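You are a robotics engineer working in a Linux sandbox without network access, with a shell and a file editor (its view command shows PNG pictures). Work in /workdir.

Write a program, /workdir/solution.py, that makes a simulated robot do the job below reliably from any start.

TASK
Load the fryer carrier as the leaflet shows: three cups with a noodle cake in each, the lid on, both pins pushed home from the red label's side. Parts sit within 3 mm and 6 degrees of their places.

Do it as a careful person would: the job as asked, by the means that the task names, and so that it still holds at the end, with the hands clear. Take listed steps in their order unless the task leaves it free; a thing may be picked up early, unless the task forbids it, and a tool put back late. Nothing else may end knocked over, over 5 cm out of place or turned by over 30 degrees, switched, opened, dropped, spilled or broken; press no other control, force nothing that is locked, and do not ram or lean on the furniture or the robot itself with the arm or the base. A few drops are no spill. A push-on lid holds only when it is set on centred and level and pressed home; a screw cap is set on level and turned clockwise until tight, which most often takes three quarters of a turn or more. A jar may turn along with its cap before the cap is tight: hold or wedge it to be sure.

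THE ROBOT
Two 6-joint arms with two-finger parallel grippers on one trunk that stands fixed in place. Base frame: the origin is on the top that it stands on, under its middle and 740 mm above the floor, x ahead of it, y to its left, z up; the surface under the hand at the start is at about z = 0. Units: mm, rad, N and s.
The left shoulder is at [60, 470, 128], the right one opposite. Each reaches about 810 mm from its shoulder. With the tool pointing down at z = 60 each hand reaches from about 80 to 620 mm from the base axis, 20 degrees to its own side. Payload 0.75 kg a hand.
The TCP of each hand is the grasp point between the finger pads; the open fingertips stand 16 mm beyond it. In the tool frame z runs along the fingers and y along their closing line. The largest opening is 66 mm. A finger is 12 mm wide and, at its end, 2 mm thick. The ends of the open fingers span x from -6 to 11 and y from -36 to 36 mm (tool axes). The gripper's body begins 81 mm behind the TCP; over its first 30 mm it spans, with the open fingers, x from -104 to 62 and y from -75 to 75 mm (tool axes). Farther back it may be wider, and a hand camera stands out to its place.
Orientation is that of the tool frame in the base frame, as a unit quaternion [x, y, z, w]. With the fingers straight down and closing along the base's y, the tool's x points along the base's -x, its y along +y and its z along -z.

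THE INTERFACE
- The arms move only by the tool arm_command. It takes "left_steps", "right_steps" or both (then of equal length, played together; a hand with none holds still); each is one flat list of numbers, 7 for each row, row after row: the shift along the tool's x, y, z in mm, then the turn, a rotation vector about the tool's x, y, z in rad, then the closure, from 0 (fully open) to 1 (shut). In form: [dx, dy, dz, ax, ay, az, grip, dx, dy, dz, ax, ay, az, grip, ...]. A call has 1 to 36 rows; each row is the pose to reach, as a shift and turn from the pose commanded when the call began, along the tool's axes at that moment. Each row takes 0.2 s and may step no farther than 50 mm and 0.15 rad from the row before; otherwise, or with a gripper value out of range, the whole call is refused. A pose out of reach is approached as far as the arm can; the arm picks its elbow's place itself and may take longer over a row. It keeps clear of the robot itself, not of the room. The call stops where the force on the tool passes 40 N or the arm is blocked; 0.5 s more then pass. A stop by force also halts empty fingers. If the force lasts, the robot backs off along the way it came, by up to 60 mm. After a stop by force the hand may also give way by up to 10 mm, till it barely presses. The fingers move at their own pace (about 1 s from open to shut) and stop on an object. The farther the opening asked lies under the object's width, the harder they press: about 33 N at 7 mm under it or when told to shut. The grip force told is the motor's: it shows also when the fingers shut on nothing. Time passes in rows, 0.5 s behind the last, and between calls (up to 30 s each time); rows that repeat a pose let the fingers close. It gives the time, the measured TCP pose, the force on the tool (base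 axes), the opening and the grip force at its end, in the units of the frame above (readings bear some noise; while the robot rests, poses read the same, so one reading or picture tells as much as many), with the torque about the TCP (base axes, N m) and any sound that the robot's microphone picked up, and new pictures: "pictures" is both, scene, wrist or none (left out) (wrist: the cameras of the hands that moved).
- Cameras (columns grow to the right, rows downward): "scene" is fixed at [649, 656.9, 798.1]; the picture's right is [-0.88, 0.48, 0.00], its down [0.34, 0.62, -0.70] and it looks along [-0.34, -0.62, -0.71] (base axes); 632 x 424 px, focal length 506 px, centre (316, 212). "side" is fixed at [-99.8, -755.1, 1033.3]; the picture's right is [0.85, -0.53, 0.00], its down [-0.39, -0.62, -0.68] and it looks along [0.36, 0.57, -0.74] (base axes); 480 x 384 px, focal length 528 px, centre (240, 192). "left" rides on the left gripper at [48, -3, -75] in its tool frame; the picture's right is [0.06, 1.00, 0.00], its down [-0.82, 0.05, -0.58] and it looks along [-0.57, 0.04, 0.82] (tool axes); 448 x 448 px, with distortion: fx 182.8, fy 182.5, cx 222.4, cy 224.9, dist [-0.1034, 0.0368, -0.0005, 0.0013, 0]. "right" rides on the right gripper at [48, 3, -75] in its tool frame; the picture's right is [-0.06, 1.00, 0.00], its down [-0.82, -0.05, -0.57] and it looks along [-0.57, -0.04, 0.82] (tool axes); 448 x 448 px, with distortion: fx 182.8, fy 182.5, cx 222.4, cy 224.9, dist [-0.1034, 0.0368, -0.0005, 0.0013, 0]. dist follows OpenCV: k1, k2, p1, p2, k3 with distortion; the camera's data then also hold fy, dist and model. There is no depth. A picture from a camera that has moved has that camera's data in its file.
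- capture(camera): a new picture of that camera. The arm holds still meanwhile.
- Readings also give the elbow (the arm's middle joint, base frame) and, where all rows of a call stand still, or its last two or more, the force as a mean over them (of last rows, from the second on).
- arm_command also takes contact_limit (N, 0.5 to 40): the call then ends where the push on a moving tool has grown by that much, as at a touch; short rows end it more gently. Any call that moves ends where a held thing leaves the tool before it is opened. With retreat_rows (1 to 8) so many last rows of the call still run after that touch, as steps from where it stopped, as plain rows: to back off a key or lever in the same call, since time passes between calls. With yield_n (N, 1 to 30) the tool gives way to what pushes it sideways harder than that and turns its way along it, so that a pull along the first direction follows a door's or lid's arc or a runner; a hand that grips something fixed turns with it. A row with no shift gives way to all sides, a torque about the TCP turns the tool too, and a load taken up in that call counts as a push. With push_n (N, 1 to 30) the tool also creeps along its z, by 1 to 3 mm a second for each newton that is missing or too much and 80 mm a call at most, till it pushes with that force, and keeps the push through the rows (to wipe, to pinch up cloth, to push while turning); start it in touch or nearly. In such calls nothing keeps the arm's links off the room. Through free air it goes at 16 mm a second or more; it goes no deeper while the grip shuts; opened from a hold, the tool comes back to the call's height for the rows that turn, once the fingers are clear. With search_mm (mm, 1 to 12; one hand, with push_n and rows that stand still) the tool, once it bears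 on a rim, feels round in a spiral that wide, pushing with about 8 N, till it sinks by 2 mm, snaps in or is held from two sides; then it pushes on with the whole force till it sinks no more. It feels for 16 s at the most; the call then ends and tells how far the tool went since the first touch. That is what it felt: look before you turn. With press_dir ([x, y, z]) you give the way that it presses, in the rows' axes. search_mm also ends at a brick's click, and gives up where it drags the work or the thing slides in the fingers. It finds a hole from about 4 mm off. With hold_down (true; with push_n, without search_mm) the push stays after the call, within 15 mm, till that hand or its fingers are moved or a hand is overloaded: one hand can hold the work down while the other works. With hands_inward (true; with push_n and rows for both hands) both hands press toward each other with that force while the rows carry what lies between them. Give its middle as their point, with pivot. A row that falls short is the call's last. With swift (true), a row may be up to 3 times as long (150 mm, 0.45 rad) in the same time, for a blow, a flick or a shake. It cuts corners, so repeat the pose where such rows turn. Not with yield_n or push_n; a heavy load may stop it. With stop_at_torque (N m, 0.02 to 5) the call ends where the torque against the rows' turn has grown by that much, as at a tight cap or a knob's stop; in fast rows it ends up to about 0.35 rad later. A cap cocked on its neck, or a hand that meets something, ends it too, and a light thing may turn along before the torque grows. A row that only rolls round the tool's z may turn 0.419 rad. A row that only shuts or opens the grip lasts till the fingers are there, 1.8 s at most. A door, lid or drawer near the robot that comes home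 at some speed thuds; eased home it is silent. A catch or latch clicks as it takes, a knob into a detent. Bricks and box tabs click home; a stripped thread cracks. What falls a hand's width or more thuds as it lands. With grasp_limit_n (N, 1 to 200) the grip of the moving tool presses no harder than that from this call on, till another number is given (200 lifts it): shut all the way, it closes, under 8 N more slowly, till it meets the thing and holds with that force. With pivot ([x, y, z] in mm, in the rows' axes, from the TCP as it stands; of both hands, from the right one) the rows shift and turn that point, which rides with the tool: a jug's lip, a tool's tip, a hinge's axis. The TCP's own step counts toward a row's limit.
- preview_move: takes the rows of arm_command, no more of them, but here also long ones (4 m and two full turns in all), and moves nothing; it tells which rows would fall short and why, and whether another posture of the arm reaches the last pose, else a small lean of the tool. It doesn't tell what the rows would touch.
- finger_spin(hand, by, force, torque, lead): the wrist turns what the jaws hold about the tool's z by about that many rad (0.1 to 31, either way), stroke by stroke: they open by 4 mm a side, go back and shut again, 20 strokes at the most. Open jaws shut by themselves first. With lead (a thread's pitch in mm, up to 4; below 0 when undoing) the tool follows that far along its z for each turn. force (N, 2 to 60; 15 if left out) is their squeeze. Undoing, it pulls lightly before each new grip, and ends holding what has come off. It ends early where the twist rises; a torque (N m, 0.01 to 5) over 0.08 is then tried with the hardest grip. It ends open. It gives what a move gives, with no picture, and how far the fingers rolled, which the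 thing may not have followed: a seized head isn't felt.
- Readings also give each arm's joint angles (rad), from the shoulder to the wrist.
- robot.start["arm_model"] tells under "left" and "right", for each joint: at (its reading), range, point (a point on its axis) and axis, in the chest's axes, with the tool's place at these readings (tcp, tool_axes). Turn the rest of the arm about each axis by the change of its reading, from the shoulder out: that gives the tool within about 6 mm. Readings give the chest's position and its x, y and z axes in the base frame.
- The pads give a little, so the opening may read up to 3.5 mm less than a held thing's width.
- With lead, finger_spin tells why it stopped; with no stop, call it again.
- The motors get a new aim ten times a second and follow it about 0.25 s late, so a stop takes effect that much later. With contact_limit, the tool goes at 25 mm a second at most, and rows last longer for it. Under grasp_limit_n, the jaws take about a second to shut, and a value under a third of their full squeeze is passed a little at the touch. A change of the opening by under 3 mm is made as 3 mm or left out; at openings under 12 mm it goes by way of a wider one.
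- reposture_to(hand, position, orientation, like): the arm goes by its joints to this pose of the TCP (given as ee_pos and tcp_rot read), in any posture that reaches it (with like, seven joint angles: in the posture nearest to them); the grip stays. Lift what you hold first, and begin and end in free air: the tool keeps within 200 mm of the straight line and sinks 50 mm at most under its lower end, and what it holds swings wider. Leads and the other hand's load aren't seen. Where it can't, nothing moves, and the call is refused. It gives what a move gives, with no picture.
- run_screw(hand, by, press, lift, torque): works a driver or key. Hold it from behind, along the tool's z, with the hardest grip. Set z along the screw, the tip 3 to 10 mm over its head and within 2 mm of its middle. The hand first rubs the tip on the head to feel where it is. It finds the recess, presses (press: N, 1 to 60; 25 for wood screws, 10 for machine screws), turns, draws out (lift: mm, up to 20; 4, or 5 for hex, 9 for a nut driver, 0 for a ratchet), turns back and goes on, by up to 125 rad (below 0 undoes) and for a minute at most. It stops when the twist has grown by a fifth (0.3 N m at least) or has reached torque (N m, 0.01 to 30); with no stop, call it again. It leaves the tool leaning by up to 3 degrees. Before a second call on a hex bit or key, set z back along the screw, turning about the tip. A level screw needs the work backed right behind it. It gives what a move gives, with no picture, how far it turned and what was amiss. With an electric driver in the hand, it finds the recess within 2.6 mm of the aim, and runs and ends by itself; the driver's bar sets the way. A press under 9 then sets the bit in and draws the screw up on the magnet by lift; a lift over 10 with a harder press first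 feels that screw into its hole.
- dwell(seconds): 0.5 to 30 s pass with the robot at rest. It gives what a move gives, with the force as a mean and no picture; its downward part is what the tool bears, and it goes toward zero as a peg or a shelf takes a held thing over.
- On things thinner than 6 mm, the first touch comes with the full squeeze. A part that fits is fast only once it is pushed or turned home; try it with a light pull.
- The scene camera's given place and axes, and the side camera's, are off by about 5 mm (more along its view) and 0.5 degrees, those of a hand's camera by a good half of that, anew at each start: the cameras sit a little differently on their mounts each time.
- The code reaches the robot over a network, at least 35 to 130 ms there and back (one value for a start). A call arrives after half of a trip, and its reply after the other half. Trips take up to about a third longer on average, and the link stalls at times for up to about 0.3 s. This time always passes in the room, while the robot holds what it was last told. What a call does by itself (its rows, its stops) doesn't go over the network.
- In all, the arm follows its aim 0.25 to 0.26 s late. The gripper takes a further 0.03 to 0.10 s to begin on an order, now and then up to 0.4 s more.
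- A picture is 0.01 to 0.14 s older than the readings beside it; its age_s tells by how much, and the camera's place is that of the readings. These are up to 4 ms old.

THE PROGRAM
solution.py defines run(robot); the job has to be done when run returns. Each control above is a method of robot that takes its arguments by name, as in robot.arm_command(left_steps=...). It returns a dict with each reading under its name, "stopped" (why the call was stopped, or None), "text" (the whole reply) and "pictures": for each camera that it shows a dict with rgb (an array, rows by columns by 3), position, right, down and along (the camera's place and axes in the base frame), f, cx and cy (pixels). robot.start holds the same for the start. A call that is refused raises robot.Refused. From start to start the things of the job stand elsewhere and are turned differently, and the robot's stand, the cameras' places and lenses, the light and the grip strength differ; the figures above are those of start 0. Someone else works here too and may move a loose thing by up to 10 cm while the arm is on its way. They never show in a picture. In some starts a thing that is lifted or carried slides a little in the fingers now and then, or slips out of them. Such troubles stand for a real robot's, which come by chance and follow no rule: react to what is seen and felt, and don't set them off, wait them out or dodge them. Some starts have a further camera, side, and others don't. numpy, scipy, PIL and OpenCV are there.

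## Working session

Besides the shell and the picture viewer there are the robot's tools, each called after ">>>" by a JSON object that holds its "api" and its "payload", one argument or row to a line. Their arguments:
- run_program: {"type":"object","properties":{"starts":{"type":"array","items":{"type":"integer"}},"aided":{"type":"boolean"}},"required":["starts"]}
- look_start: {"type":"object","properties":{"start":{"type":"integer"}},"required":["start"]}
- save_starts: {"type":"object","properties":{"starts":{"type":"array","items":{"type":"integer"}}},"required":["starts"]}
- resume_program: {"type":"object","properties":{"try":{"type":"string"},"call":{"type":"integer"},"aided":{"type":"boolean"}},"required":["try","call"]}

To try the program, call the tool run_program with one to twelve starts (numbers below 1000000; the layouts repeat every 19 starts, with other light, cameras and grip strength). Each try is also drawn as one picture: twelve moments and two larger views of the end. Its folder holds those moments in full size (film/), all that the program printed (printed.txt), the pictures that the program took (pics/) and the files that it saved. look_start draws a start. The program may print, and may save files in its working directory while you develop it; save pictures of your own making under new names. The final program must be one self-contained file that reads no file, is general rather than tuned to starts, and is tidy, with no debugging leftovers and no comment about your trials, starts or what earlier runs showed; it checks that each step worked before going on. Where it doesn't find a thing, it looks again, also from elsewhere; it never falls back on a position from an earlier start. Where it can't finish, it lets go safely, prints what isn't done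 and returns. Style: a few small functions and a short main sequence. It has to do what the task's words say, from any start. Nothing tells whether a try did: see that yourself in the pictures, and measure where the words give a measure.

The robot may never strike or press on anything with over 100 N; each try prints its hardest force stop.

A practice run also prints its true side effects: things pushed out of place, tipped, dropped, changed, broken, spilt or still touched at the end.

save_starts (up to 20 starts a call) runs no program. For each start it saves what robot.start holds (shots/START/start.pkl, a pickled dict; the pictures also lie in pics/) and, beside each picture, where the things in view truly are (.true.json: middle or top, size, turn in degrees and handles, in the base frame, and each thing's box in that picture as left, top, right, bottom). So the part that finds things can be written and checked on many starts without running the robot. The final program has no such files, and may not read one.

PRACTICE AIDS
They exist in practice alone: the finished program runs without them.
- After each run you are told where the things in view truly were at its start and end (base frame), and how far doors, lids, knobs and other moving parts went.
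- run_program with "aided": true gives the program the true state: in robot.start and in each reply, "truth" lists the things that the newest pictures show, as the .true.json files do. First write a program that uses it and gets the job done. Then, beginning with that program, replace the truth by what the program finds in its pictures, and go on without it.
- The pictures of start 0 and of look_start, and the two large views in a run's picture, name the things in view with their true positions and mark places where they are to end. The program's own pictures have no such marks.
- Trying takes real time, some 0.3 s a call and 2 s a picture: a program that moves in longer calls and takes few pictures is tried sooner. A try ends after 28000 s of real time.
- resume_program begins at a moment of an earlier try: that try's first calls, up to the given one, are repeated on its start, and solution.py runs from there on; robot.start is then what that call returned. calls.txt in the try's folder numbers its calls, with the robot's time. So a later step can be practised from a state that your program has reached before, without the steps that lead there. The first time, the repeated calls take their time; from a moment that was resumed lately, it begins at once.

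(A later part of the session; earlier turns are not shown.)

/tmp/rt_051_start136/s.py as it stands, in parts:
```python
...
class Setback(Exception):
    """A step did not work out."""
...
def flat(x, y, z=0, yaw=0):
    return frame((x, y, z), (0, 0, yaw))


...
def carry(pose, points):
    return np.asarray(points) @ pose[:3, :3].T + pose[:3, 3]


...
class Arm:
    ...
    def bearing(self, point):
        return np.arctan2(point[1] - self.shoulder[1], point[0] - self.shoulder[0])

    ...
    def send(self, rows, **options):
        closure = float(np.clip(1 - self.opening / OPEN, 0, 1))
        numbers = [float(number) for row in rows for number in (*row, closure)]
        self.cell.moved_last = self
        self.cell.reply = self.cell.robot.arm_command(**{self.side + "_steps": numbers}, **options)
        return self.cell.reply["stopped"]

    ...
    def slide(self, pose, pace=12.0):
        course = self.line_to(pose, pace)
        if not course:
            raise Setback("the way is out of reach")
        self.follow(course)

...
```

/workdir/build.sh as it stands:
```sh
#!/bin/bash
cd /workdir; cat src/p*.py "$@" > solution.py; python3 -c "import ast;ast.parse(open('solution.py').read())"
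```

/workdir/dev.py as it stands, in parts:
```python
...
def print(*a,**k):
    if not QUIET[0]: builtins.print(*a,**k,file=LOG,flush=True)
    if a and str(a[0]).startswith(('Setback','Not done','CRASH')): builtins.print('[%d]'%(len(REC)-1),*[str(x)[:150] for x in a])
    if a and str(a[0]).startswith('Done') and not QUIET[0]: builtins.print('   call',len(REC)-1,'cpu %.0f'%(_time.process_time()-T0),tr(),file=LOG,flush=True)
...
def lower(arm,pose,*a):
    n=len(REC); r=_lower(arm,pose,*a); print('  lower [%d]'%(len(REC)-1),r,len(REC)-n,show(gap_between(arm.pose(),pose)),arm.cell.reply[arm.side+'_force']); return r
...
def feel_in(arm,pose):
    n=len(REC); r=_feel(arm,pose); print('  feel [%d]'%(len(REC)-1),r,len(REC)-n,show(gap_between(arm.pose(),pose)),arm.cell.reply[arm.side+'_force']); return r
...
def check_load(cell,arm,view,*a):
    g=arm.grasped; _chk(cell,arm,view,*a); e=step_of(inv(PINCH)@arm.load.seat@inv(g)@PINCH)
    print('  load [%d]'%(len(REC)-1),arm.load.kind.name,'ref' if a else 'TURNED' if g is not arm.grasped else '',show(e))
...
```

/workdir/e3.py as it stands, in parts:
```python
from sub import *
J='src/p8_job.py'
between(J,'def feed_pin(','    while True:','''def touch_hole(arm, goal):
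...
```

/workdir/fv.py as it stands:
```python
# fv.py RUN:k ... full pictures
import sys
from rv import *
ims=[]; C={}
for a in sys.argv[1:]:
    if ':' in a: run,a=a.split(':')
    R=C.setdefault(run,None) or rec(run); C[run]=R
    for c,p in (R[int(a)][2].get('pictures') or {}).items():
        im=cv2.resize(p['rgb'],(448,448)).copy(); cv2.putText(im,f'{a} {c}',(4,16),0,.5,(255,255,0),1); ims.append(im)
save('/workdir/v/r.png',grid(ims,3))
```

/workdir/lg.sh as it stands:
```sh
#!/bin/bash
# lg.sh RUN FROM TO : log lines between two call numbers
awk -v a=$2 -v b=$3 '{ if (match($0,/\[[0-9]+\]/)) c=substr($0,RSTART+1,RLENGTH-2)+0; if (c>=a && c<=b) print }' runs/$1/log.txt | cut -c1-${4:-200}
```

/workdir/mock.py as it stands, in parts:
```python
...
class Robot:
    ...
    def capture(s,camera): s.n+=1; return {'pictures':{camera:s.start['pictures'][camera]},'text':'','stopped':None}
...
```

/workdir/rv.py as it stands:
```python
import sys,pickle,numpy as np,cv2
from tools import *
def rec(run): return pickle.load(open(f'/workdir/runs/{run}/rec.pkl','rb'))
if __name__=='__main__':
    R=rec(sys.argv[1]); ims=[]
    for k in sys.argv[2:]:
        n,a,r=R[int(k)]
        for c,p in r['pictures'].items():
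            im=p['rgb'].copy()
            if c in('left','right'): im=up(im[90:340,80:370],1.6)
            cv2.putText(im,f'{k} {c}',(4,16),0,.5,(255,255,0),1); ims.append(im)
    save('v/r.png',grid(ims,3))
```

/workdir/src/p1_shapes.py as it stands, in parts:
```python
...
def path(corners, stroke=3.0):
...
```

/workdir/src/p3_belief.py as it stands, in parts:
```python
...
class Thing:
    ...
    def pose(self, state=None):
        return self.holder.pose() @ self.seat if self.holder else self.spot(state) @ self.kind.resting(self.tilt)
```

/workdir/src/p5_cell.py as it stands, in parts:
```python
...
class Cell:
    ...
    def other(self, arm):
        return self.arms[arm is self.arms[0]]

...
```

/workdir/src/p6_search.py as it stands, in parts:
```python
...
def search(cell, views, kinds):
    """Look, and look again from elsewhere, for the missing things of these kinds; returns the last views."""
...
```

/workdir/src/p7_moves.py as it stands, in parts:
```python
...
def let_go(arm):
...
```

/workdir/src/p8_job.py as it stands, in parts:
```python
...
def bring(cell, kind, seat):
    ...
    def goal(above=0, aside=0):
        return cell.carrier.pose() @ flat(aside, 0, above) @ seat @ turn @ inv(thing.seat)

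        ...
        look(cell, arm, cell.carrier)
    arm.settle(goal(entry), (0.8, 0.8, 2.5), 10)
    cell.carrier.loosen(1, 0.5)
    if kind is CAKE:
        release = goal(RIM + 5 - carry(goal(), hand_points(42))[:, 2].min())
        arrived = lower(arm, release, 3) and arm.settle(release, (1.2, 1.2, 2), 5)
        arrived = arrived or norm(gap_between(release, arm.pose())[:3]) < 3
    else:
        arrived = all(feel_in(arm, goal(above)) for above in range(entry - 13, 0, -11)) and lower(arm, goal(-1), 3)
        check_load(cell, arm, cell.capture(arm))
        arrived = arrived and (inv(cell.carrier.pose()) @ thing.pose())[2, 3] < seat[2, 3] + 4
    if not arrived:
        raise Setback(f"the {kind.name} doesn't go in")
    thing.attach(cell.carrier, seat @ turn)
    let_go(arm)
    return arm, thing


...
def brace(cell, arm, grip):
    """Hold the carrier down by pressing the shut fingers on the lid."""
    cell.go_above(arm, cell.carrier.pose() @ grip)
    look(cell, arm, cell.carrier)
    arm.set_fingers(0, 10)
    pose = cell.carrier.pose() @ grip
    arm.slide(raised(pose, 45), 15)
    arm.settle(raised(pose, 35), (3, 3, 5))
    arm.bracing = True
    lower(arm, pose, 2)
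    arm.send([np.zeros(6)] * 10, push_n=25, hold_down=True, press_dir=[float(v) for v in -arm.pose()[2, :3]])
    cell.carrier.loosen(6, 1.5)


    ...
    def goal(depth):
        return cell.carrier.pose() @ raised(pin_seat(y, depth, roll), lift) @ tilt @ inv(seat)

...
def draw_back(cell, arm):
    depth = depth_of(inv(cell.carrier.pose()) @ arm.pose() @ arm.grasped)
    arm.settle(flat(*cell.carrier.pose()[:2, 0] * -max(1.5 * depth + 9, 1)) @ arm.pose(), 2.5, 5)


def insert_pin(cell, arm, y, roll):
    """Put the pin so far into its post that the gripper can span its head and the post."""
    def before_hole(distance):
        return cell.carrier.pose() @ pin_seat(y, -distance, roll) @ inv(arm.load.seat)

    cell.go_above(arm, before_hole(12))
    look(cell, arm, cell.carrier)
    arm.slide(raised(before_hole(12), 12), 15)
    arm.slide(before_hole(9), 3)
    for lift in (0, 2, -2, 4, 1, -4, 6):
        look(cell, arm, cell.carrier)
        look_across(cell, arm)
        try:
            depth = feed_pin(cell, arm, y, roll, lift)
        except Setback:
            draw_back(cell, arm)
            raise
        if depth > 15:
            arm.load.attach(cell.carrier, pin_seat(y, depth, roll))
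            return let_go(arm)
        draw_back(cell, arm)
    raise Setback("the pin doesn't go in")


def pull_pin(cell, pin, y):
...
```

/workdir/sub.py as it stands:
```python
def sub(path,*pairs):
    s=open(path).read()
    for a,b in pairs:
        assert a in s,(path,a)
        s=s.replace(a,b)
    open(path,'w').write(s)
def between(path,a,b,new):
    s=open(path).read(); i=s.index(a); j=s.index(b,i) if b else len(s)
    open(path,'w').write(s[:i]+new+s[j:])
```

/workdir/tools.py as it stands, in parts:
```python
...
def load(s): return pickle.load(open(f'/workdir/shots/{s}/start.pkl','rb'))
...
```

```bash
cd /workdir && python3 br.py '059_*' | cut -c1-220; python3 ld.py '059_*'; ./lg.sh 059_start165 130 160 170; grep -E "across|feed \[|pin_effort|PICK|Done|Setback" runs/059_start173/log.txt | tail -42 | cut -c1-140
```

```text
059_start162 left brace y -18 post -107 dist 94 turn 0 shift 0 [('0', '0.9'), ('2', '1.3'), ('-2', '23.2')]
059_start162 right brace y -7 post 116 dist 119 turn 0 shift 0 [('0', '19.8')]
059_start163 left brace y -8 post -106 dist 104 turn 0 shift 0 [('0', '20.4')]
059_start163 right brace y -7 post 103 dist 119 turn -1 shift 1 [('0', '20.3')]
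059_start164 left brace y -20 post -108 dist 92 turn 0 shift 0 [('0', '22.8')]
059_start164 right brace y 22 post 117 dist 90 turn 0 shift 0 [('0', '22.1')]
059_start165 left brace y -23 post -125 dist 89 turn 0 shift 0 [('0', '26.5')]
059_start165 right brace y -19 post 111 dist 131 turn -2 shift 4 [('0', '25.7')]
059_start166 left brace y -17 post -115 dist 95 turn 0 shift 0 [('0', '21.2')]
059_start166 right brace y 19 post 118 dist 93 turn 0 shift 0 [('0', '19.7')]
059_start167 left brace y -17 post -112 dist 95 turn 0 shift 0 [('0', '20.5')]
059_start167 right brace y 21 post 111 dist 91 turn 0 shift 1 [('0', '20.4')]
059_start168 left brace y -21 post -110 dist 91 turn 0 shift 0 [('0', '21.1')]
059_start168 right brace y -12 post 115 dist 124 turn 0 shift 0 [('0', '21.0')]
059_start169 left brace y -22 post -112 dist 90 turn 1 shift 0 [('0', '19.6')]
059_start169 right brace y -14 post 114 dist 126 turn 0 shift 0 [('0', '23.5')]
059_start170 left brace y -13 post -123 dist 99 turn 0 shift 0 [('0', '18.1')]
059_start170 right brace y 14 post 119 dist 98 turn 0 shift 0 [('0', '22.8')]
059_start173 right brace y 12 post -111 dist 124 turn 4 shift 10 [('0', '7.7'), ('2', '-0.6'), ('-2', '7.4'), ('4', '-0.7'), ('1', '-1.4'), ('-4', '-1.5'), ('6', '-1.3')]
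059_start173 right brace y 15 post -109 dist 127 turn 0 shift 0 [('0', '23.4')]
059_start173 left brace y -10 post 109 dist 122 turn 0 shift 1 [('0', '18.7')]
059_start162 left [-0.4 -3.2]>[ 0.1 -2.9] ['True 1', 'True 1'] ['True 1']
059_start163 left [-0.3  1.3]>[-0.6  0.5] ['True 1', 'True 1'] ['True 1']
059_start164 left [-0.5 -3.2]>[ 1.3 -3.8] ['True 1', 'True 1'] ['True 1']
059_start165 left [-1.6  0.2]>[-0.6  0.7] ['True 1', 'True 1'] ['True 1']
059_start166 left [ 1.3 -0.8]>[ 1.1 -1.6] ['True 1', 'True 1'] ['True 1']
059_start167 left [0.8 0.6]>[ 1.5 -0.1] ['True 3', 'True 1'] ['True 1']
059_start168 left [ 0.2 -1.5]>[ 0.7 -1. ] ['True 1', 'True 1'] ['True 1']
059_start169 left [-0.6 -2.6]>[-0.4 -2.2] ['True 1', 'True 1'] ['True 1']
059_start170 left [ 0.1 -0. ]>[0.  1.5] ['True 1', 'True 1'] ['True 2', 'True 1']
059_start173 left [0.3 1.9]>[1.  1.9] ['True 1', 'True 1'] ['True 1']
1 [1.  0.8 1.9 0.9 1.9] [ 1.  -0.1 -0.7  0.4 -0.7]
2 [nan nan nan nan nan] [nan nan nan nan nan]
  lower [130] True 2 [-0.7 -0.1 -0.9] [0.2 0.1 0.2] [3.6, -0.6, 5.5]
  settle True 0 [-0.7 -0.1 -0.9] [0.2 0.1 0.2]
  fingers [131] left 0 54.4 20.4
  fit 130 [132] meas cup 0.68 len 646 moved [0.2 0.  0.3] [ 0.1  0.2 -0. ] at [574.1 363.3   0.3]
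  fit 131 [132] meas cup 0.68 len 646 moved [0.2 0.  0.3] [ 0.   0.2 -0. ] at [574.  363.3   0.3]
  load [132] cup ref [-0.2 -0.1 -0.3] [-0.1  0.1  0. ]
  fit 132 [137] meas cup 0.72 len 647 moved [0.2 0.7 0.6] [ 0.6 -0.2 -0. ] at [362.9  97.5 129.7]
  fit 133 [137] meas cup 0.72 len 647 moved [0.3 0.7 0.6] [ 0.7 -0.2  0. ] at [362.9  97.5 129.7]
  load [137] cup  [ 0.2 -0.1 -0.6] [ 0.3  0.5 -0. ]
  fit 134 [137] obse carrier 0.72 len 1700 moved [ 0.  -0.3 -0.1] [-0.1 -0.1  0. ] at [360.9 101.   -0.1]
  fit 135 [139] meas cup 0.72 len 655 moved [0.5 0.6 0.7] [ 0.4 -0.4 -0. ] at [360.2 102.5  38.5]
  fit 136 [139] meas cup 0.71 len 649 moved [0.6 0.6 0.7] [ 0.4 -0.5 -0. ] at [360.2 102.6  38.6]
  load [139] cup  [ 0.2 -0.  -0.7] [-0.   0.6  0. ]
  fit 137 [139] obse carrier 0.73 len 1611 moved [-0.6  0.   0.5] [-0.  -0.   0.1] at [360.3 101.3   0.5]
  settle True 1 [ 0.4  0.1 -1.6] [-0.  -0.1  0.1]
  ENTRY a cup left 0.06 0.4 0.2 0.6 0.2 0.0 0.0 -1.0 0.0
  feel [142] True 1 [-0.5 -0.4 -0.1] [-0.1  0.2 -0.2] [1.7, -2.9, 4.7]
  lower [146] False 4 [ 1.3 -0.5  3. ] [-0.3 -0.4  0.1] [3.5, -4.4, 19.5]
  fit 138 [147] meas cup 0.72 len 433 moved [-0.5  1.  -0. ] [ 1.3  0.2 -0.1] at [361.4 101.2   9. ]
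  fit 139 [147] meas cup 0.73 len 438 moved [0.8 2.6 1. ] [ 2.7 -0.8  0. ] at [362.7 102.8  10. ]
  load [147] cup  [ 0.  -0.3 -0. ] [ 1.   0.7 -0. ]
Setback: the cup doesn't go in
  fit 140 [156] meas cup 0.75 len 634 moved [-0.1 -0.7  0.9] [-1.1  0.1 -0. ] at [360.4 101.6 124.2]
  fit 141 [156] meas cup 0.75 len 634 moved [-0.1 -0.8  0.9] [-1.2  0.2  0. ] at [360.4 101.6 124.2]
  load [156] cup  [ 0.  -0.  -0.9] [ 0.6  0.8 -0. ]
  fit 142 [156] obse carrier 0.71 len 1077 moved [0.9 0.2 0.6] [-0.1 -0.  -0.1] at [361.6 101.5   0.6]
  fit 143 [158] meas cup 0.72 len 645 moved [-0.  -0.8  0.9] [-1.2 -0.3 -0. ] at [359.5 100.   37.6]
  fit 144 [158] meas cup 0.72 len 645 moved [-0.  -0.9  0.9] [-1.3 -0.2  0. ] at [359.5  99.9  37.6]
  load [158] cup  [ 0.1 -0.  -0.9] [ 1.   0.6 -0. ]
  fit 145 [158] obse carrier 0.71 len 713 moved [-0.7 -0.6  1. ] [ 0.2 -0.1  0. ] at [360.5 100.8   1. ]
  settle True 1 [ 0.5  0.6 -0. ] [-0.2 -0.1  0. ]
  ENTRY a cup left 0.06 -0.7 -0.0 -0.6 -0.2 0.0 0.0 -1.6 0.0
PICK [291] cake left cost 1.6 [191.   -1.7  37.1] pitch 0.05 [1.3 0.5 1.4 0.  1.1 0.2]
Done: cake 2
PICK [317] cake right cost 4.3 [ 130.  -207.5   40.6] pitch 0.62 [ 0.9  0.   2.4  0.7  1.  -2.2]
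Done: cake 3
PICK [362] lid left cost 1.3 [506.8 252.3  27.1] pitch 0.05 [ 0.4  0.6  1.4  0.1  1.1 -0.8]
Done: lid
  pin_effort [0. 0. 0.] 17.7
  pin_effort [35.  0.  0.] 18.6
  pin_effort [24.7 24.7  0. ] 296.9
  pin_effort [ 0. 35.  0.] 295.2
  pin_effort [-24.7  24.7   0. ] 18.2
  pin_effort [-35.   0.   0.] 16.6
  pin_effort [-24.7 -24.7   0. ] 13.7
  pin_effort [ -0. -35.   0.] 13.7
  pin_effort [ 24.7 -24.7   0. ] 17.1
PICK [410] pin left cost 11.1 [220.3 -54.1  20.6] pitch 0.05 [ 1.3  0.8  1.  -0.   1.3  1.9]
  across [439] z,slope 66.6 -0.1 -> 66.6 -0.1 [(67.0, 1)]
  feed [457] 0 7.7
  across [461] z,slope 69.2 -0.8 -> 69.2 -0.8 [(69.0, 2)]
  feed [482] 2 -0.6
  across [486] z,slope 69.4 2.7 -> 69.4 2.7 [(69.0, 1)]
  feed [507] -2 7.4
  across [514] z,slope 63.3 -0.4 -> 63.3 -0.4 [(64.0, 2)]
  feed [529] 4 -0.7
  across [533] z,slope 68.8 4.8 -> 68.8 4.8 [(69.0, 6)]
  feed [549] 1 -1.4
  across [553] z,slope 68.0 0.5 -> 68.0 0.5 [(67.0, 0)]
  feed [582] -4 -1.5
  across [586] z,slope 65.2 0.4 -> 65.2 0.4 [(65.0, 0)]
  feed [598] 6 -1.3
Setback: the pin doesn't go in
  pin_effort [0. 0. 0.] 14.4
PICK [618] pin left cost 11.0 [344.9 270.   19.6] pitch 0.25 [0.5 0.3 1.9 0.2 1.1 0.4]
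  across [650] z,slope 69.1 -0.6 -> 69.1 -0.6 [(68.0, 2)]
  feed [671] 0 23.4
Done: pin 1
  pin_effort [0. 0. 0.] 14.4
PICK [694] pin left cost 19.0 [467.9 -11.1  18.4] pitch 0.45 [0.8 0.9 1.  0.3 0.9 2.3]
PICK [720] pin right cost 13.4 [104.7  -4.7  18.4] pitch 0.45 [1.3 0.4 1.8 0.5 0.8 1.7]
  across [750] z,slope 66.8 0.0 -> 66.8 0.0 [(65.0, 0)]
  feed [783] 0 18.7
Done: pin 2/workdir/ld.py:20: RuntimeWarning: Mean of empty slice.
  for k in (1,2): print(k,np.sqrt((A[A[:,0]==k]**2).mean(0)),A[A[:,0]==k].mean(0))
numpy/_core/_methods.py:136: RuntimeWarning: invalid value encountered in divide
  ret = um.true_divide(
```

```bash
cd /workdir && ./lg.sh 059_start173 420 512 170 | grep -E "TIP|feed|obse|load"; python3 fv.py 059_start173:438 439 448 451 454 457
```

```text
  load [421] pin ref [-0.   0.2 -0.7] [-0.3 -0.  -0.4]
  fit 193 [426] obse carrier 0.72 len 705 moved [ 1.6 -0.  -0.4] [ 0.1 -0.   0. ] at [339.4 126.4  -0.4]
  load [435] pin  [ 0.1  0.1 -0.3] [ 0.2 -0.4  0.9]
  fit 196 [435] obse carrier 0.61 len 346 moved [1.2 0.7 0.1] [-0.   0.  -0.1] at [339.3 127.3   0.1]
  TIP [437] insert [-7.3  0.2 -0.5] [-0.2  0.2] [-0.5  0.3  4. ]
  load [438] pin  [-0.   0.1 -0.1] [-0.2 -0.1 -0.3]
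  fit 199 [438] obse carrier 0.65 len 309 moved [-3.3 -1.3 -0.6] [-0.  0. -0.] at [335.9 126.   -0.6]
  TIP [440] settle [-2.5 -0.8 -2.5] [-0.1  0.4] [-10.9   8.2  -2.4]
  TIP [441] settle [-2.2  0.2  0.1] [-0.1 -0.2] [-4.3  1.9 -6.3]
  TIP [442] touch_ [1.  0.4 0.2] [0.2 0.1] [-10.5   7.7  -2.7]
  TIP [443] feed_p [2.8 0.1 0.1] [ 0.5 -0. ] [-13.1   9.1  -2.5]
  TIP [444] feed_p [ 3.9  0.4 -0.1] [ 0.  -0.3] [-14.2   9.2  -2.3]
  load [445] pin  [ 0.   0.1 -0. ] [ 0.1  0.  -0.2]
  fit 202 [445] obse carrier 0.66 len 379 moved [-1.2 -0.3 -0.3] [-0.  0.  0.] at [336.4 125.9  -0.3]
  TIP [446] feed_p [ 5.9 -0.3  0. ] [-0.1 -0.5] [-13.5  10.2  -4.7]
  TIP [447] feed_p [ 8.8 -1.1  0.3] [-0.2 -0.1] [-16.6  12.3  -3.3]
  load [448] pin  [ 0.1  0.1 -0.2] [0.1 0.1 0.2]
  fit 205 [448] obse carrier 0.63 len 411 moved [-1.3  0.5  0.5] [-0.2 -0.   0.5] at [335.9 126.5   0.5]
  TIP [449] feed_p [10.3 -1.2  0.2] [-0.7 -0.3] [-16.8   9.3  -2.5]
  TIP [450] feed_p [12.6 -1.2  0.6] [-0.8 -0.3] [-15.9   8.3  -1.2]
  load [451] pin  [0.1 0.  0. ] [-0.   0.   0.3]
  fit 208 [451] obse carrier 0.69 len 406 moved [-3.4  0.7 -0.6] [-0.   0.1  1.3] at [333.2 127.   -0.6]
  TIP [452] feed_p [10.8  0.1  1. ] [-1.  -0.1] [-13.1   6.2  -0.5]
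  TIP [453] feed_p [12.2 -0.2  0.7] [-0.3 -0.2] [-14.9   8.2  -0.3]
  load [454] pin  [0.1 0.  0.1] [-0.1  0.   0.2]
  fit 211 [454] obse carrier 0.67 len 418 moved [-3.  -0.5 -0. ] [-0.3  0.1  1.2] at [330.4 126.4  -0. ]
  TIP [455] feed_p [10.2 -0.1  0.7] [-0.4 -0.3] [-16.7   7.5  -0.6]
  TIP [456] feed_p [13.2 -0.5  0.5] [-0.4 -0.4] [-15.6   8.9   1.4]
  load [457] pin  [ 0.1  0.  -0. ] [0.1 0.  0.3]
  fit 214 [457] obse carrier 0.68 len 418 moved [-3.3  0.3 -0.7] [0.  0.1 1.4] at [327.2 126.9  -0.7]
  feed [457] 0 7.7
  TIP [458] settle [-4.3 -0.2 -0.4] [-2.2  0.9] [ 6.9 -6.9 -0.7]
  TIP [459] settle [-14.    1.1   1.8] [-2.2 -0.6] [ 7.9 -7.4 -0.5]
  load [460] pin  [-0.   0.1  0.3] [-0.   0.3 -0.4]
  fit 217 [460] obse carrier 0.67 len 340 moved [ 0.2 -0.5  0.5] [-0.3 -0.   0.1] at [327.6 126.4   0.5]
  TIP [462] settle [-2.3 -0.1 -0.7] [0.1 2. ] [-8.6  9.9 -3.1]
  TIP [463] settle [-2.  -1.4  1.3] [0.2 2.1] [-2.8  3.1 -7.8]
  TIP [464] settle [-3.5  0.8  2.5] [-0.1  1.4] [-4.6  2.9 -4.9]
  TIP [465] settle [-3.   0.4  3.4] [-0.1  1.8] [ 7.  -8.3 -1.8]
  TIP [466] settle [-2.7  0.1  2.8] [-0.1  1.9] [ 4.6 -4.8  0.6]
  TIP [467] settle [-2.6 -0.6  1.7] [0.4 1.7] [-1.4  0.2  5. ]
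  TIP [468] touch_ [0.3 0.3 0.5] [-0.1  2. ] [-9.6  8.2 -1.9]
  TIP [469] settle [-3.6  0.8  3.8] [-0.2  1.6] [ 4.8 -3.3 -4.9]
  TIP [470] settle [-1.6 -1.   0.3] [0.  1.8] [-3.6  2.   2.8]
  TIP [471] settle [-3.6  0.5  3.9] [0.1 1.6] [ 7.5 -7.1 -2.5]
  TIP [472] settle [-1.5  0.8  2.4] [0. 2.] [-0.7  1.5  3.8]
  TIP [473] settle [-2.9 -0.5  2.1] [0.2 1.8] [ 3.1 -3.4  1.7]
  TIP [474] touch_ [-0.  -1.1  0.9] [0.4 2.1] [-11.9   9.4  -2.8]
  TIP [475] settle [-1.8  0.5  2.2] [-0.3  1.6] [ 6.  -6.7 -1.4]
  TIP [476] touch_ [-0.4  0.1  2.4] [0.1 1.8] [-7.6  4.8 -6.7]
  TIP [477] feed_p [-0.4  0.1  3.3] [0.2 1.4] [-12.9   9.3  -2.3]
  TIP [478] feed_p [ 0.3 -0.7  2.3] [0.1 1.5] [-12.8   6.6   0.6]
  load [479] pin  [ 0.1  0.  -0.2] [0.1 0.1 0.2]
  fit 220 [479] obse carrier 0.67 len 389 moved [-0.9  0.1  0.1] [-0.2 -0.   0.2] at [326.5 126.9   0.1]
  TIP [480] feed_p [ 1.3 -1.   3.2] [-0.5  1.9] [-13.7   6.5  -0.5]
  TIP [481] feed_p [ 3.8 -1.3  3.2] [-0.5  2. ] [-15.    6.3  -3.2]
  load [482] pin  [ 0.1  0.  -0.2] [-0.   0.1  0.1]
  fit 223 [482] obse carrier 0.67 len 376 moved [-2.7 -0.1  0.3] [-0.1  0.   1. ] at [324.4 126.8   0.3]
  feed [482] 2 -0.6
  TIP [483] settle [-2.1  2.2  2.5] [-1.9  2.5] [ 8.7 -6.8 -1.1]
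  TIP [484] settle [-8.  -1.6  3.4] [-1.4  2.5] [ 8.5 -7.3 -1.4]
  load [485] pin  [-0.   0.1  0.2] [-0.2 -0.2 -0. ]
  fit 226 [485] obse carrier 0.65 len 389 moved [ 0.2 -0.1  0.1] [-0.2  0.   0.2] at [324.6 126.8   0.1]
  TIP [487] settle [-1.8 -0.3 -3. ] [-0.1  0.5] [-9.4  9.2 -1.7]
  TIP [488] settle [-2.4  0.1 -2.8] [ 0.4 -0.1] [-8.2  6.5 -3.1]
  TIP [489] touch_ [-0.7  0.6 -2.3] [ 0.2 -0.3] [-9.9  8.3 -2.9]
  TIP [490] feed_p [ 0.9  0.3 -1. ] [-0.1 -0.2] [-7.7  5.9 -4.9]
  TIP [491] feed_p [ 2.4 -0.  -0.3] [ 0.1 -0.3] [-11.1   8.5   0.4]
  load [492] pin  [ 0.1  0.  -0.2] [0.1 0.  0.2]
  fit 229 [492] obse carrier 0.65 len 406 moved [-0.  -0.3  0.8] [-0.3 -0.  -0.1] at [324.4 126.7   0.8]
  TIP [493] feed_p [ 3.3  0.2 -1.9] [-0.2 -0.7] [-7.8  3.6  0.4]
  TIP [494] feed_p [ 4.4  0.1 -1.7] [-0.2 -0.5] [-13.1   6.6  -0.9]
  load [495] pin  [ 0.1  0.1 -0.1] [0.1 0.1 0.1]
  fit 232 [495] obse carrier 0.66 len 401 moved [-0.7 -0.5 -0.4] [-0.2  0.1  0.3] at [323.6 126.5  -0.4]
  TIP [496] feed_p [ 6.8  0.6 -1.1] [-0.  -0.5] [-14.9  10.7  -1. ]
  TIP [497] feed_p [10.7 -0.2 -1.4] [ 0.1 -0.2] [-13.5   9.4  -1.2]
  load [498] pin  [ 0.2  0.1 -0.2] [0.2 0.1 0.1]
  fit 235 [498] obse carrier 0.67 len 407 moved [-2.2 -0.5  0.5] [-0.2 -0.   1. ] at [322.  126.4   0.5]
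  TIP [499] feed_p [10.4 -0.6 -1.1] [-0.3 -0.3] [-13.4  10.7   0.2]
  TIP [500] feed_p [12.5 -0.6 -1.1] [-0.1 -0.2] [-14.8   9.2   0.1]
  load [501] pin  [ 0.2  0.  -0.3] [0.1 0.1 0.1]
  fit 238 [501] obse carrier 0.65 len 404 moved [-3.4 -0.  -0.4] [0.1 0.1 1.6] at [318.4 126.6  -0.4]
  TIP [502] feed_p [ 8.5 -0.1 -1.9] [-0.2 -0.3] [-14.6   9.7   1.1]
  TIP [503] feed_p [13.  -1.1 -3. ] [-0.1 -0.2] [-14.4  10.8   0.6]
  load [504] pin  [ 0.2  0.1 -0.3] [ 0.4  0.1 -0.1]
  fit 241 [504] obse carrier 0.67 len 405 moved [-3.5 -0.   0. ] [-0.2  0.   1.3] at [315.1 126.4   0. ]
  TIP [505] feed_p [11.6  0.4 -1.8] [-0.1  0.1] [-12.7  10.   -2. ]
  TIP [506] feed_p [14.8 -0.2 -1.8] [0.6 0. ] [-12.7   9.   -2.6]
  load [507] pin  [ 0.2  0.1 -0.4] [ 0.4  0.1 -0.1]
  fit 244 [507] obse carrier 0.66 len 406 moved [-4.2 -1.1  0.5] [-0.1  0.   1.7] at [310.9 125.5   0.5]
  feed [507] -2 7.4
  TIP [508] settle [-3.1  1.  -1.8] [-2.1  1.1] [11.8 -9.8  1. ]
  TIP [509] settle [-10.4   1.5  -1.6] [-1.1  0.3] [13.  -5.7 -1.1]
  TIP [510] settle [-16.6   0.9  -1.1] [-0.7 -0.6] [ 8.8 -6.8 -3. ]
  TIP [511] settle [-17.5  -3.1  -3.7] [-1.1 -0.2] [-8.2  9.7 -1.8]
  TIP [512] settle [-17.1  -2.8  -3.8] [-1.  -0.4] [-7.6  1.8 -6.9]
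```

View /workdir/v/r.png

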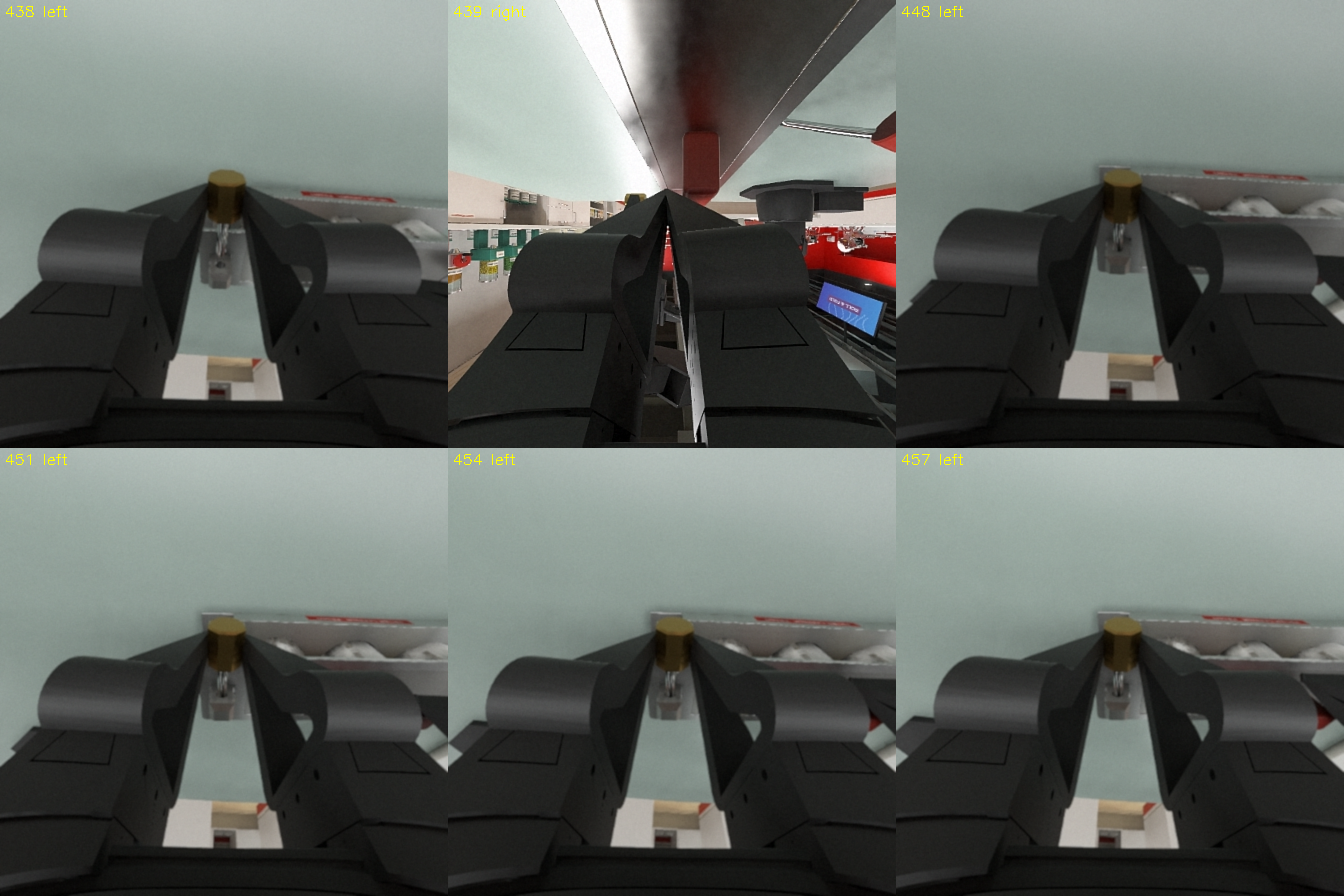

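```bash
cd /workdir && cat > bf.py <<'E'
import sys,glob,pickle,os,re,numpy as np
for d in sorted(glob.glob('/workdir/runs/'+sys.argv[1])):
    if not os.path.exists(d+'/rec.pkl'): continue
    L=open(d+'/log.txt').read(); R=pickle.load(open(d+'/rec.pkl','rb'))
    feeds=[(int(a),b,c) for a,b,c in re.findall(r'feed \[(\d+)\] (\S+) (\S+)',L)]
    H=[i for i,r in enumerate(R) if r[1].get('hold_down')]
    for k,i in enumerate(H):
        side='left' if 'left_steps' in R[i][1] else 'right'
        f=[x for x in feeds if i<x[0]<(H[k+1] if k+1<len(H) else 1e9)]
        if not f: continue
        ks=[j for j in range(i-1,f[0][0]) if side+'_force' in R[j][2]]
        ks=ks[:3]+ks[-1:]
        print(os.path.basename(d),side,' '.join('%.0f@%.1f'%(R[j][2][side+'_force'][2],R[j][2][side+'_ee_pos'][2]) for j in ks),[x[2] for x in f][:3],[l[:150] for l in R[i][2]['text'].split('\n') if not l.startswith(('left_','right_','chest','time','truth','left joints','right joints','pictures','stops so far','taken'))])
E
python3 bf.py '05[89]_*'
```

```text
058_start152 left 6@105.5 28@103.9 31@101.4 32@101.4 ['21.0'] []
058_start152 right 7@97.5 26@97.0 31@87.9 30@87.8 ['19.3'] []
058_start153 left 7@99.4 29@94.7 31@92.7 33@92.6 ['20.2'] []
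058_start153 right 5@104.8 23@103.4 26@100.7 26@100.6 ['25.4'] []
058_start155 left 5@104.3 27@103.8 30@100.5 31@99.9 ['19.9'] []
058_start155 right 5@108.1 26@107.3 29@107.4 30@107.4 ['-0.1', '-0.9', '21.4'] []
058_start156 left 5@107.1 29@107.0 32@106.9 32@106.9 ['22.8'] []
058_start156 right 6@102.8 29@102.4 29@102.3 30@102.2 ['23.2'] []
058_start157 left 7@105.8 26@105.3 30@105.0 31@105.0 ['20.9'] []
058_start157 right 5@104.8 26@103.4 30@103.4 31@103.3 ['18.4'] []
058_start159 left 6@100.9 29@98.0 32@96.8 32@96.7 ['24.1'] []
058_start159 right 7@106.0 24@105.4 31@104.9 29@105.0 ['0.5', '18.6'] []
058_start160 left 5@101.2 27@100.1 31@100.1 31@100.1 ['18.8'] []
058_start160 right 5@102.0 27@103.0 30@103.3 30@103.3 ['19.9'] []
058_start161 left 7@103.7 32@103.4 34@103.4 34@103.4 ['21.8'] []
058_start161 right 6@102.2 25@101.7 29@96.3 29@96.3 ['21.1'] []
059_start162 left 9@101.4 30@101.4 33@101.4 32@101.4 ['0.9', '1.3', '23.2'] []
059_start162 right 10@107.5 28@106.9 29@106.8 29@106.8 ['19.8'] []
059_start163 left 12@106.2 29@104.1 30@103.8 32@103.5 ['20.4'] []
059_start163 right 7@100.9 28@100.6 29@100.5 29@100.5 ['20.3'] []
059_start164 left 6@105.9 30@106.5 32@106.6 33@106.6 ['22.8'] []
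059_start164 right 4@105.5 24@103.9 30@101.0 30@101.0 ['22.1'] []
059_start165 left 6@95.9 28@93.1 32@92.1 32@92.0 ['26.5'] []
059_start165 right 6@97.1 25@97.8 29@91.7 28@91.3 ['25.7'] []
059_start166 left 6@106.3 30@106.5 31@106.5 31@106.5 ['21.2'] []
059_start166 right 5@101.1 25@100.9 31@101.0 30@101.0 ['19.7'] []
059_start167 left 7@102.4 28@101.5 32@101.2 32@101.1 ['20.5'] []
059_start167 right 7@96.5 26@95.6 31@95.3 30@91.8 ['20.4'] []
059_start168 left 5@104.7 33@104.5 34@104.4 35@104.4 ['21.1'] []
059_start168 right 6@108.6 27@108.3 29@108.4 30@108.2 ['21.0'] []
059_start169 left 5@98.7 31@98.0 31@98.3 31@98.3 ['19.6'] []
059_start169 right 6@109.8 24@109.0 29@108.6 29@108.5 ['23.5'] []
059_start170 left 6@106.3 28@106.2 30@106.3 30@106.3 ['18.1'] []
059_start170 right 6@101.0 26@101.7 30@101.8 30@101.8 ['22.8'] []
059_start173 right 4@99.9 21@95.6 26@91.9 22@74.4 ['7.7', '-0.6', '7.4'] []
059_start173 right 10@99.4 23@98.8 29@98.6 30@98.6 ['23.4'] []
059_start173 left 9@107.1 29@105.8 32@105.8 32@105.5 ['18.7'] []
```

```bash
cd /workdir && cat > bf2.py <<'E'
import sys,glob,pickle,os,re,numpy as np
from scipy.spatial.transform import Rotation as Ro
np.set_printoptions(precision=1,suppress=True)
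for d in sorted(glob.glob('/workdir/runs/'+sys.argv[1])):
    if not os.path.exists(d+'/rec.pkl'): continue
    L=open(d+'/log.txt').read(); R=pickle.load(open(d+'/rec.pkl','rb'))
    H=[i for i,r in enumerate(R) if r[1].get('hold_down')]
    for i in H:
        side='left' if 'left_steps' in R[i][1] else 'right'
        c=next(t for j in range(i,0,-1) for t in R[j][2].get('truth') or [] if 'fryer' in t['name'])
        M=Ro.from_euler('z',-c['yaw']-90,degrees=True).as_matrix()
        ks=[j for j in range(i-1,i+8) if side+'_force' in R[j][2]][:3]
        tip=lambda j:np.array(R[j][2][side+'_ee_pos'])+Ro.from_quat(R[j][2][side+'_tcp_rot']).apply((8.4,0,16))
        ax=Ro.from_quat(R[i-1][2][side+'_tcp_rot']).apply((0,0,1)); ax2=Ro.from_quat(R[ks[2]][2][side+'_tcp_rot']).apply((0,0,1))
        lw=re.search(r'lower \[%d\] \w+ \d+ \[(.*?)\]'%(i-1),L)
        print(os.path.basename(d),side,'axis',np.round(M@ax,2).tolist(),np.round(M@ax2,2).tolist(),'miss',M@np.array(lw.group(1).split(),float),'slide',M@(tip(ks[1])-tip(ks[0])),M@(tip(ks[2])-tip(ks[0])))
E
python3 bf2.py '05[89]_*'
```

```text
058_start152 left axis [0.03, -0.77, -0.64] [0.06, -0.82, -0.57] miss [0.9 0.  1.4] slide [  3.8 -11.1  -1. ] [  3.3 -14.5  -3.4]
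058_start152 right axis [0.01, 0.74, -0.67] [0.04, 0.79, -0.61] miss [0.1 0.3 1.1] slide [7.4 9.6 0. ] [15.3  8.  -9. ]
058_start153 left axis [-0.02, -0.73, -0.68] [0.02, -0.77, -0.63] miss [ 0.1 -0.3  0.6] slide [10.6 -6.3 -4.3] [13.  -6.3 -6.3]
058_start153 right axis [0.02, 0.77, -0.64] [0.04, 0.83, -0.56] miss [-0.8  0.5  1.4] slide [ 4.8 12.1 -0.8] [ 5.2 15.3 -3.3]
058_start155 left axis [-0.01, -0.75, -0.66] [0.02, -0.8, -0.6] miss [ 0.3 -0.5  1.5] slide [ 8.4 -9.9 -0. ] [11.3 -9.8 -3.3]
058_start155 right axis [-0.38, 0.68, -0.63] [-0.35, 0.73, -0.58] miss [-0.4  0.5  0.3] slide [ 3.5  9.6 -0.4] [ 3.3 10.6 -0.2]
058_start156 left axis [-0.01, -0.77, -0.64] [0.02, -0.83, -0.56] miss [0.5 0.  0.6] slide [  7.2 -12.2   0.5] [  8.1 -13.7   0.5]
058_start156 right axis [-0.0, 0.6, -0.8] [0.02, 0.66, -0.75] miss [ 0.7 -0.6  0. ] slide [ 2.6  8.5 -0.2] [ 3.   9.7 -0.2]
058_start157 left axis [-0.0, -0.76, -0.65] [0.04, -0.82, -0.58] miss [ 0.5 -0.7  1. ] slide [ 5.6 -9.1  0. ] [  7.  -11.2  -0.1]
058_start157 right axis [0.02, 0.76, -0.65] [0.06, 0.82, -0.57] miss [0.4 1.  1.8] slide [ 7.7  9.8 -0.8] [ 9.8 12.  -0.7]
058_start159 left axis [-0.02, -0.75, -0.66] [0.02, -0.79, -0.61] miss [ 2.2 -0.3  1.5] slide [ 7.7 -8.  -2.5] [ 9.1 -7.9 -3.6]
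058_start159 right axis [-0.0, 0.76, -0.65] [0.03, 0.82, -0.57] miss [-0.7  0.2  1.4] slide [ 6.1 10.7 -0. ] [ 8.  13.6 -0.3]
058_start160 left axis [-0.01, -0.75, -0.66] [0.03, -0.8, -0.6] miss [0.8 0.1 1.3] slide [ 6.6 -8.5 -0.6] [  7.9 -10.   -0.5]
058_start160 right axis [-0.05, 0.74, -0.67] [-0.02, 0.8, -0.6] miss [ 0.2 -0.2  1.9] slide [ 2.  10.3  1.5] [ 2.8 12.4  1.9]
058_start161 left axis [-0.01, -0.76, -0.65] [0.02, -0.81, -0.59] miss [ 0.5 -0.8  1.8] slide [  4.8 -10.4   0.2] [  4.9 -10.5   0.2]
058_start161 right axis [-0.0, 0.74, -0.67] [0.03, 0.8, -0.6] miss [ 0.8 -0.2  0.9] slide [ 4.8 10.3  0.1] [ 9.3 10.6 -5.2]
059_start162 left axis [-0.02, -0.75, -0.66] [-0.0, -0.8, -0.6] miss [-0.2 -0.7  1.9] slide [ 3.5 -9.6  0.5] [  4.1 -10.4   0.5]
059_start162 right axis [0.02, 0.63, -0.78] [0.05, 0.68, -0.73] miss [0.5 0.4 1.8] slide [ 4.2  8.6 -0.3] [ 5.1  9.7 -0.4]
059_start163 left axis [0.09, -0.76, -0.64] [0.11, -0.79, -0.6] miss [1.  0.7 2.2] slide [ 6.4 -7.1 -1.7] [ 6.7 -7.6 -2. ]
059_start163 right axis [0.03, 0.6, -0.8] [0.04, 0.66, -0.75] miss [ 1.5 -0.3  1. ] slide [ 1.9  9.7 -0. ] [ 2.3 11.1 -0.1]
059_start164 left axis [-0.02, -0.77, -0.64] [0.0, -0.82, -0.57] miss [-0.3 -1.1  1.1] slide [  5.4 -10.5   1.2] [  5.8 -11.2   1.3]
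059_start164 right axis [0.03, 0.77, -0.64] [0.06, 0.82, -0.57] miss [0.6 1.3 1.9] slide [ 6.2  9.5 -1. ] [ 5.2 13.  -3.8]
059_start165 left axis [-0.02, -0.72, -0.69] [0.02, -0.77, -0.63] miss [ 1.4 -0.9  1.1] slide [ 7.  -8.7 -2.4] [ 8.2 -9.  -3.3]
059_start165 right axis [-0.08, 0.73, -0.68] [-0.04, 0.78, -0.63] miss [0.9 0.4 1.8] slide [5.7 5.8 1. ] [11.4  4.4 -5. ]
059_start166 left axis [-0.02, -0.77, -0.64] [0.02, -0.82, -0.58] miss [1.4 0.4 1.2] slide [  8.3 -10.    0.7] [  9.  -10.8   0.8]
059_start166 right axis [-0.01, 0.75, -0.66] [0.02, 0.81, -0.58] miss [0.7 1.1 1. ] slide [ 5.  10.   0.4] [ 6.7 13.2  0.7]
059_start167 left axis [0.01, -0.76, -0.65] [0.04, -0.81, -0.58] miss [ 0.8 -1.4  1.8] slide [  6.9 -10.1  -0.4] [  7.9 -12.4  -0.6]
059_start167 right axis [-0.0, 0.74, -0.68] [0.02, 0.8, -0.6] miss [0.5 0.7 2. ] slide [ 5.3 10.7 -0.3] [ 7.4 13.2 -0.5]
059_start168 left axis [-0.01, -0.76, -0.65] [0.02, -0.81, -0.59] miss [ 0.5 -0.8  1.6] slide [  7.  -11.7   0.4] [  7.  -11.8   0.3]
059_start168 right axis [-0.01, 0.61, -0.79] [-0.02, 0.68, -0.73] miss [1.  0.  0.2] slide [-0.5  9.4 -0. ] [-0.7 11.4  0.2]
059_start169 left axis [-0.01, -0.74, -0.67] [0.02, -0.79, -0.61] miss [ 0.2 -0.6  1.2] slide [ 8.3 -9.4 -0.2] [  8.8 -10.1   0.2]
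059_start169 right axis [0.01, 0.77, -0.63] [0.06, 0.83, -0.56] miss [0.4 0.2 1.7] slide [ 6.8  9.8 -0.2] [ 8.9 12.7 -0.4]
059_start170 left axis [-0.03, -0.77, -0.64] [0.01, -0.82, -0.57] miss [ 0.7 -1.2  2. ] slide [ 6.2 -8.7  0.4] [ 7.7 -9.9  0.6]
059_start170 right axis [-0.06, 0.75, -0.66] [-0.01, 0.81, -0.59] miss [-0.6  1.2  1. ] slide [6.  7.9 1.2] [7.5 9.8 1.4]
059_start173 right axis [0.0, -0.75, -0.66] [-0.04, -0.8, -0.59] miss [-1.2 -0.7  1.1] slide [-8.3 -6.9 -3.8] [-12.4  -6.9  -7.4]
059_start173 right axis [0.01, -0.74, -0.67] [-0.03, -0.78, -0.62] miss [0.  0.4 1.2] slide [-4.5 -4.6 -0.3] [-7.1 -6.  -0.3]
059_start173 left axis [-0.04, 0.63, -0.78] [-0.07, 0.68, -0.73] miss [-0.3  1.1  1.8] slide [-4.3  8.8 -1. ] [-4.8  9.4 -1. ]
```

```bash
cd /workdir && python3 - <<'E'
from sub import *
sub('src/p8_job.py',('''    """Hold the carrier down by pressing the shut fingers on the lid."""''','''    """Hold the carrier down with the shut fingers on the lid, pressing a little inward so that they don't creep out."""'''),
('''    arm.send([np.zeros(6)] * 10, push_n=25, hold_down=True, press_dir=[float(v) for v in -arm.pose()[2, :3]])
''','''    press = carry(flat(0, 0, 0, arm.bearing(pose[:3, 3])), (-0.33, 0, -0.94)) @ arm.pose()[:3, :3]
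    arm.send([np.zeros(6)] * 10, push_n=25, hold_down=True, press_dir=press.tolist())
'''),
('''    arm.slide(before_hole(9), 3)
''','''    arm.slide(before_hole(9), 3)
    braced = cell.other(arm).pose()
'''),
('''            return let_go(arm)
        draw_back(cell, arm)
''','''            return let_go(arm)
        draw_back(cell, arm)
        if cell.other(arm).pose()[2, 3] < braced[2, 3] - 10:
            raise Setback("the hand that holds the carrier down has slid off")
'''))
E
echo "059_start173 426" > resume.txt; ./build.sh dev.py
```

```text
(no output)
```

>>> {"api": "resume_program", "payload": {
  "try": "059_start173",
  "call": 426,
  "aided": true
}}

```text
start 173: the program ran to its end; ended at 1168 s after 156 calls; force stops 0; side effects: none; picture: runs/060_start173/film.png
truly, at the start (base frame, mm): fryer carrier middle [285.0, 138.0, 43.0], turned 95.0 degrees; perforated steel cup middle [50.0, 333.0, 23.0], turned -113.0 degrees; small noodle cake middle [130.0, -205.0, 22.0], turned -84.0 degrees; perforated steel cup middle [229.0, 444.0, 23.0], turned 106.0 degrees; small noodle cake middle [202.0, -273.0, 22.0], turned -44.0 degrees; perforated steel cup middle [322.0, 449.0, 23.0], turned 180.0 degrees; small noodle cake middle [260.0, -192.0, 22.0], turned -4.0 degrees; carrier lid middle [512.0, 251.0, 16.0], turned -69.0 degrees; brass locking pin middle [472.0, -3.0, 9.0], turned 4.0 degrees; brass locking pin middle [236.0, -47.0, 9.0], turned -55.0 degrees; leaflet middle [625.0, -125.0, 133.0], turned -89.0 degrees; white cake dish middle [199.0, -236.0, 8.0], turned -84.0 degrees
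truly, at the end (base frame, mm): fryer carrier middle [274.0, 119.0, 43.0], turned 94.0 degrees; perforated steel cup middle [355.0, 57.0, 31.0], turned -77.0 degrees; small noodle cake middle [356.0, 57.0, 30.0], turned -172.0 degrees; perforated steel cup middle [348.0, 125.0, 31.0], turned 2.0 degrees; small noodle cake middle [346.0, 193.0, 30.0], turned -43.0 degrees; perforated steel cup middle [344.0, 193.0, 31.0], turned 124.0 degrees; small noodle cake middle [347.0, 127.0, 30.0], turned -71.0 degrees; carrier lid middle [348.0, 124.0, 70.0], turned -86.0 degrees; brass locking pin middle [360.0, 13.0, 67.0], turned 94.0 degrees; brass locking pin middle [343.0, 237.0, 67.0], turned 94.0 degrees; white cake dish middle [199.0, -236.0, 8.0], turned -84.0 degrees
[132] Setback: the cup is not where it was
[212] Setback: the right arm stopped in row 1 (right hand): the held thing left the tool; the commanded pose is now the measured one
```

```bash
cd /workdir && python3 bf2.py '060_*'; python3 bf.py '060_*'; python3 br.py '060_*'
```

```text
060_start173 right axis [-0.01, -0.74, -0.67] [-0.04, -0.79, -0.61] miss [ 0.2 -0.   2.3] slide [-0.7  1.3  0. ] [-0.5  2.1 -0.2]
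060_start173 left axis [-0.06, 0.75, -0.65] [-0.1, 0.8, -0.58] miss [-1.4  1.   1.7] slide [-4.5  1.4 -1.9] [-5.8  1.  -2.3]
060_start173 right 9@100.0 27@99.6 30@99.2 30@99.2 ['18.4'] []
060_start173 left 5@103.4 30@100.9 34@100.4 35@100.4 ['21.5'] []
060_start173 right brace y 22 post -107 dist 134 turn 0 shift 0 [('0', '18.4')]
060_start173 left brace y 6 post 107 dist 106 turn 0 shift 0 [('0', '21.5')]
```

```bash
cd /workdir && python3 - <<'E'
from sub import *
sub('src/p8_job.py',('''        arrived = all(feel_in(arm, goal(above)) for above in range(entry - 13, 0, -11)) and lower(arm, goal(-1), 3)
        check_load(cell, arm, cell.capture(arm))
        arrived = arrived and (inv''','''        if all(feel_in(arm, goal(above)) for above in range(entry - 13, 0, -11)):
            lower(arm, goal(-1), 3)
        check_load(cell, arm, cell.capture(arm))
        arrived = (inv'''))
E
rm -f resume.txt; ./build.sh dev.py; python3 mock.py 0 5
```

```text
[238] Not done: centring a cake in its cup
5 calls 453 43s DONE 
```

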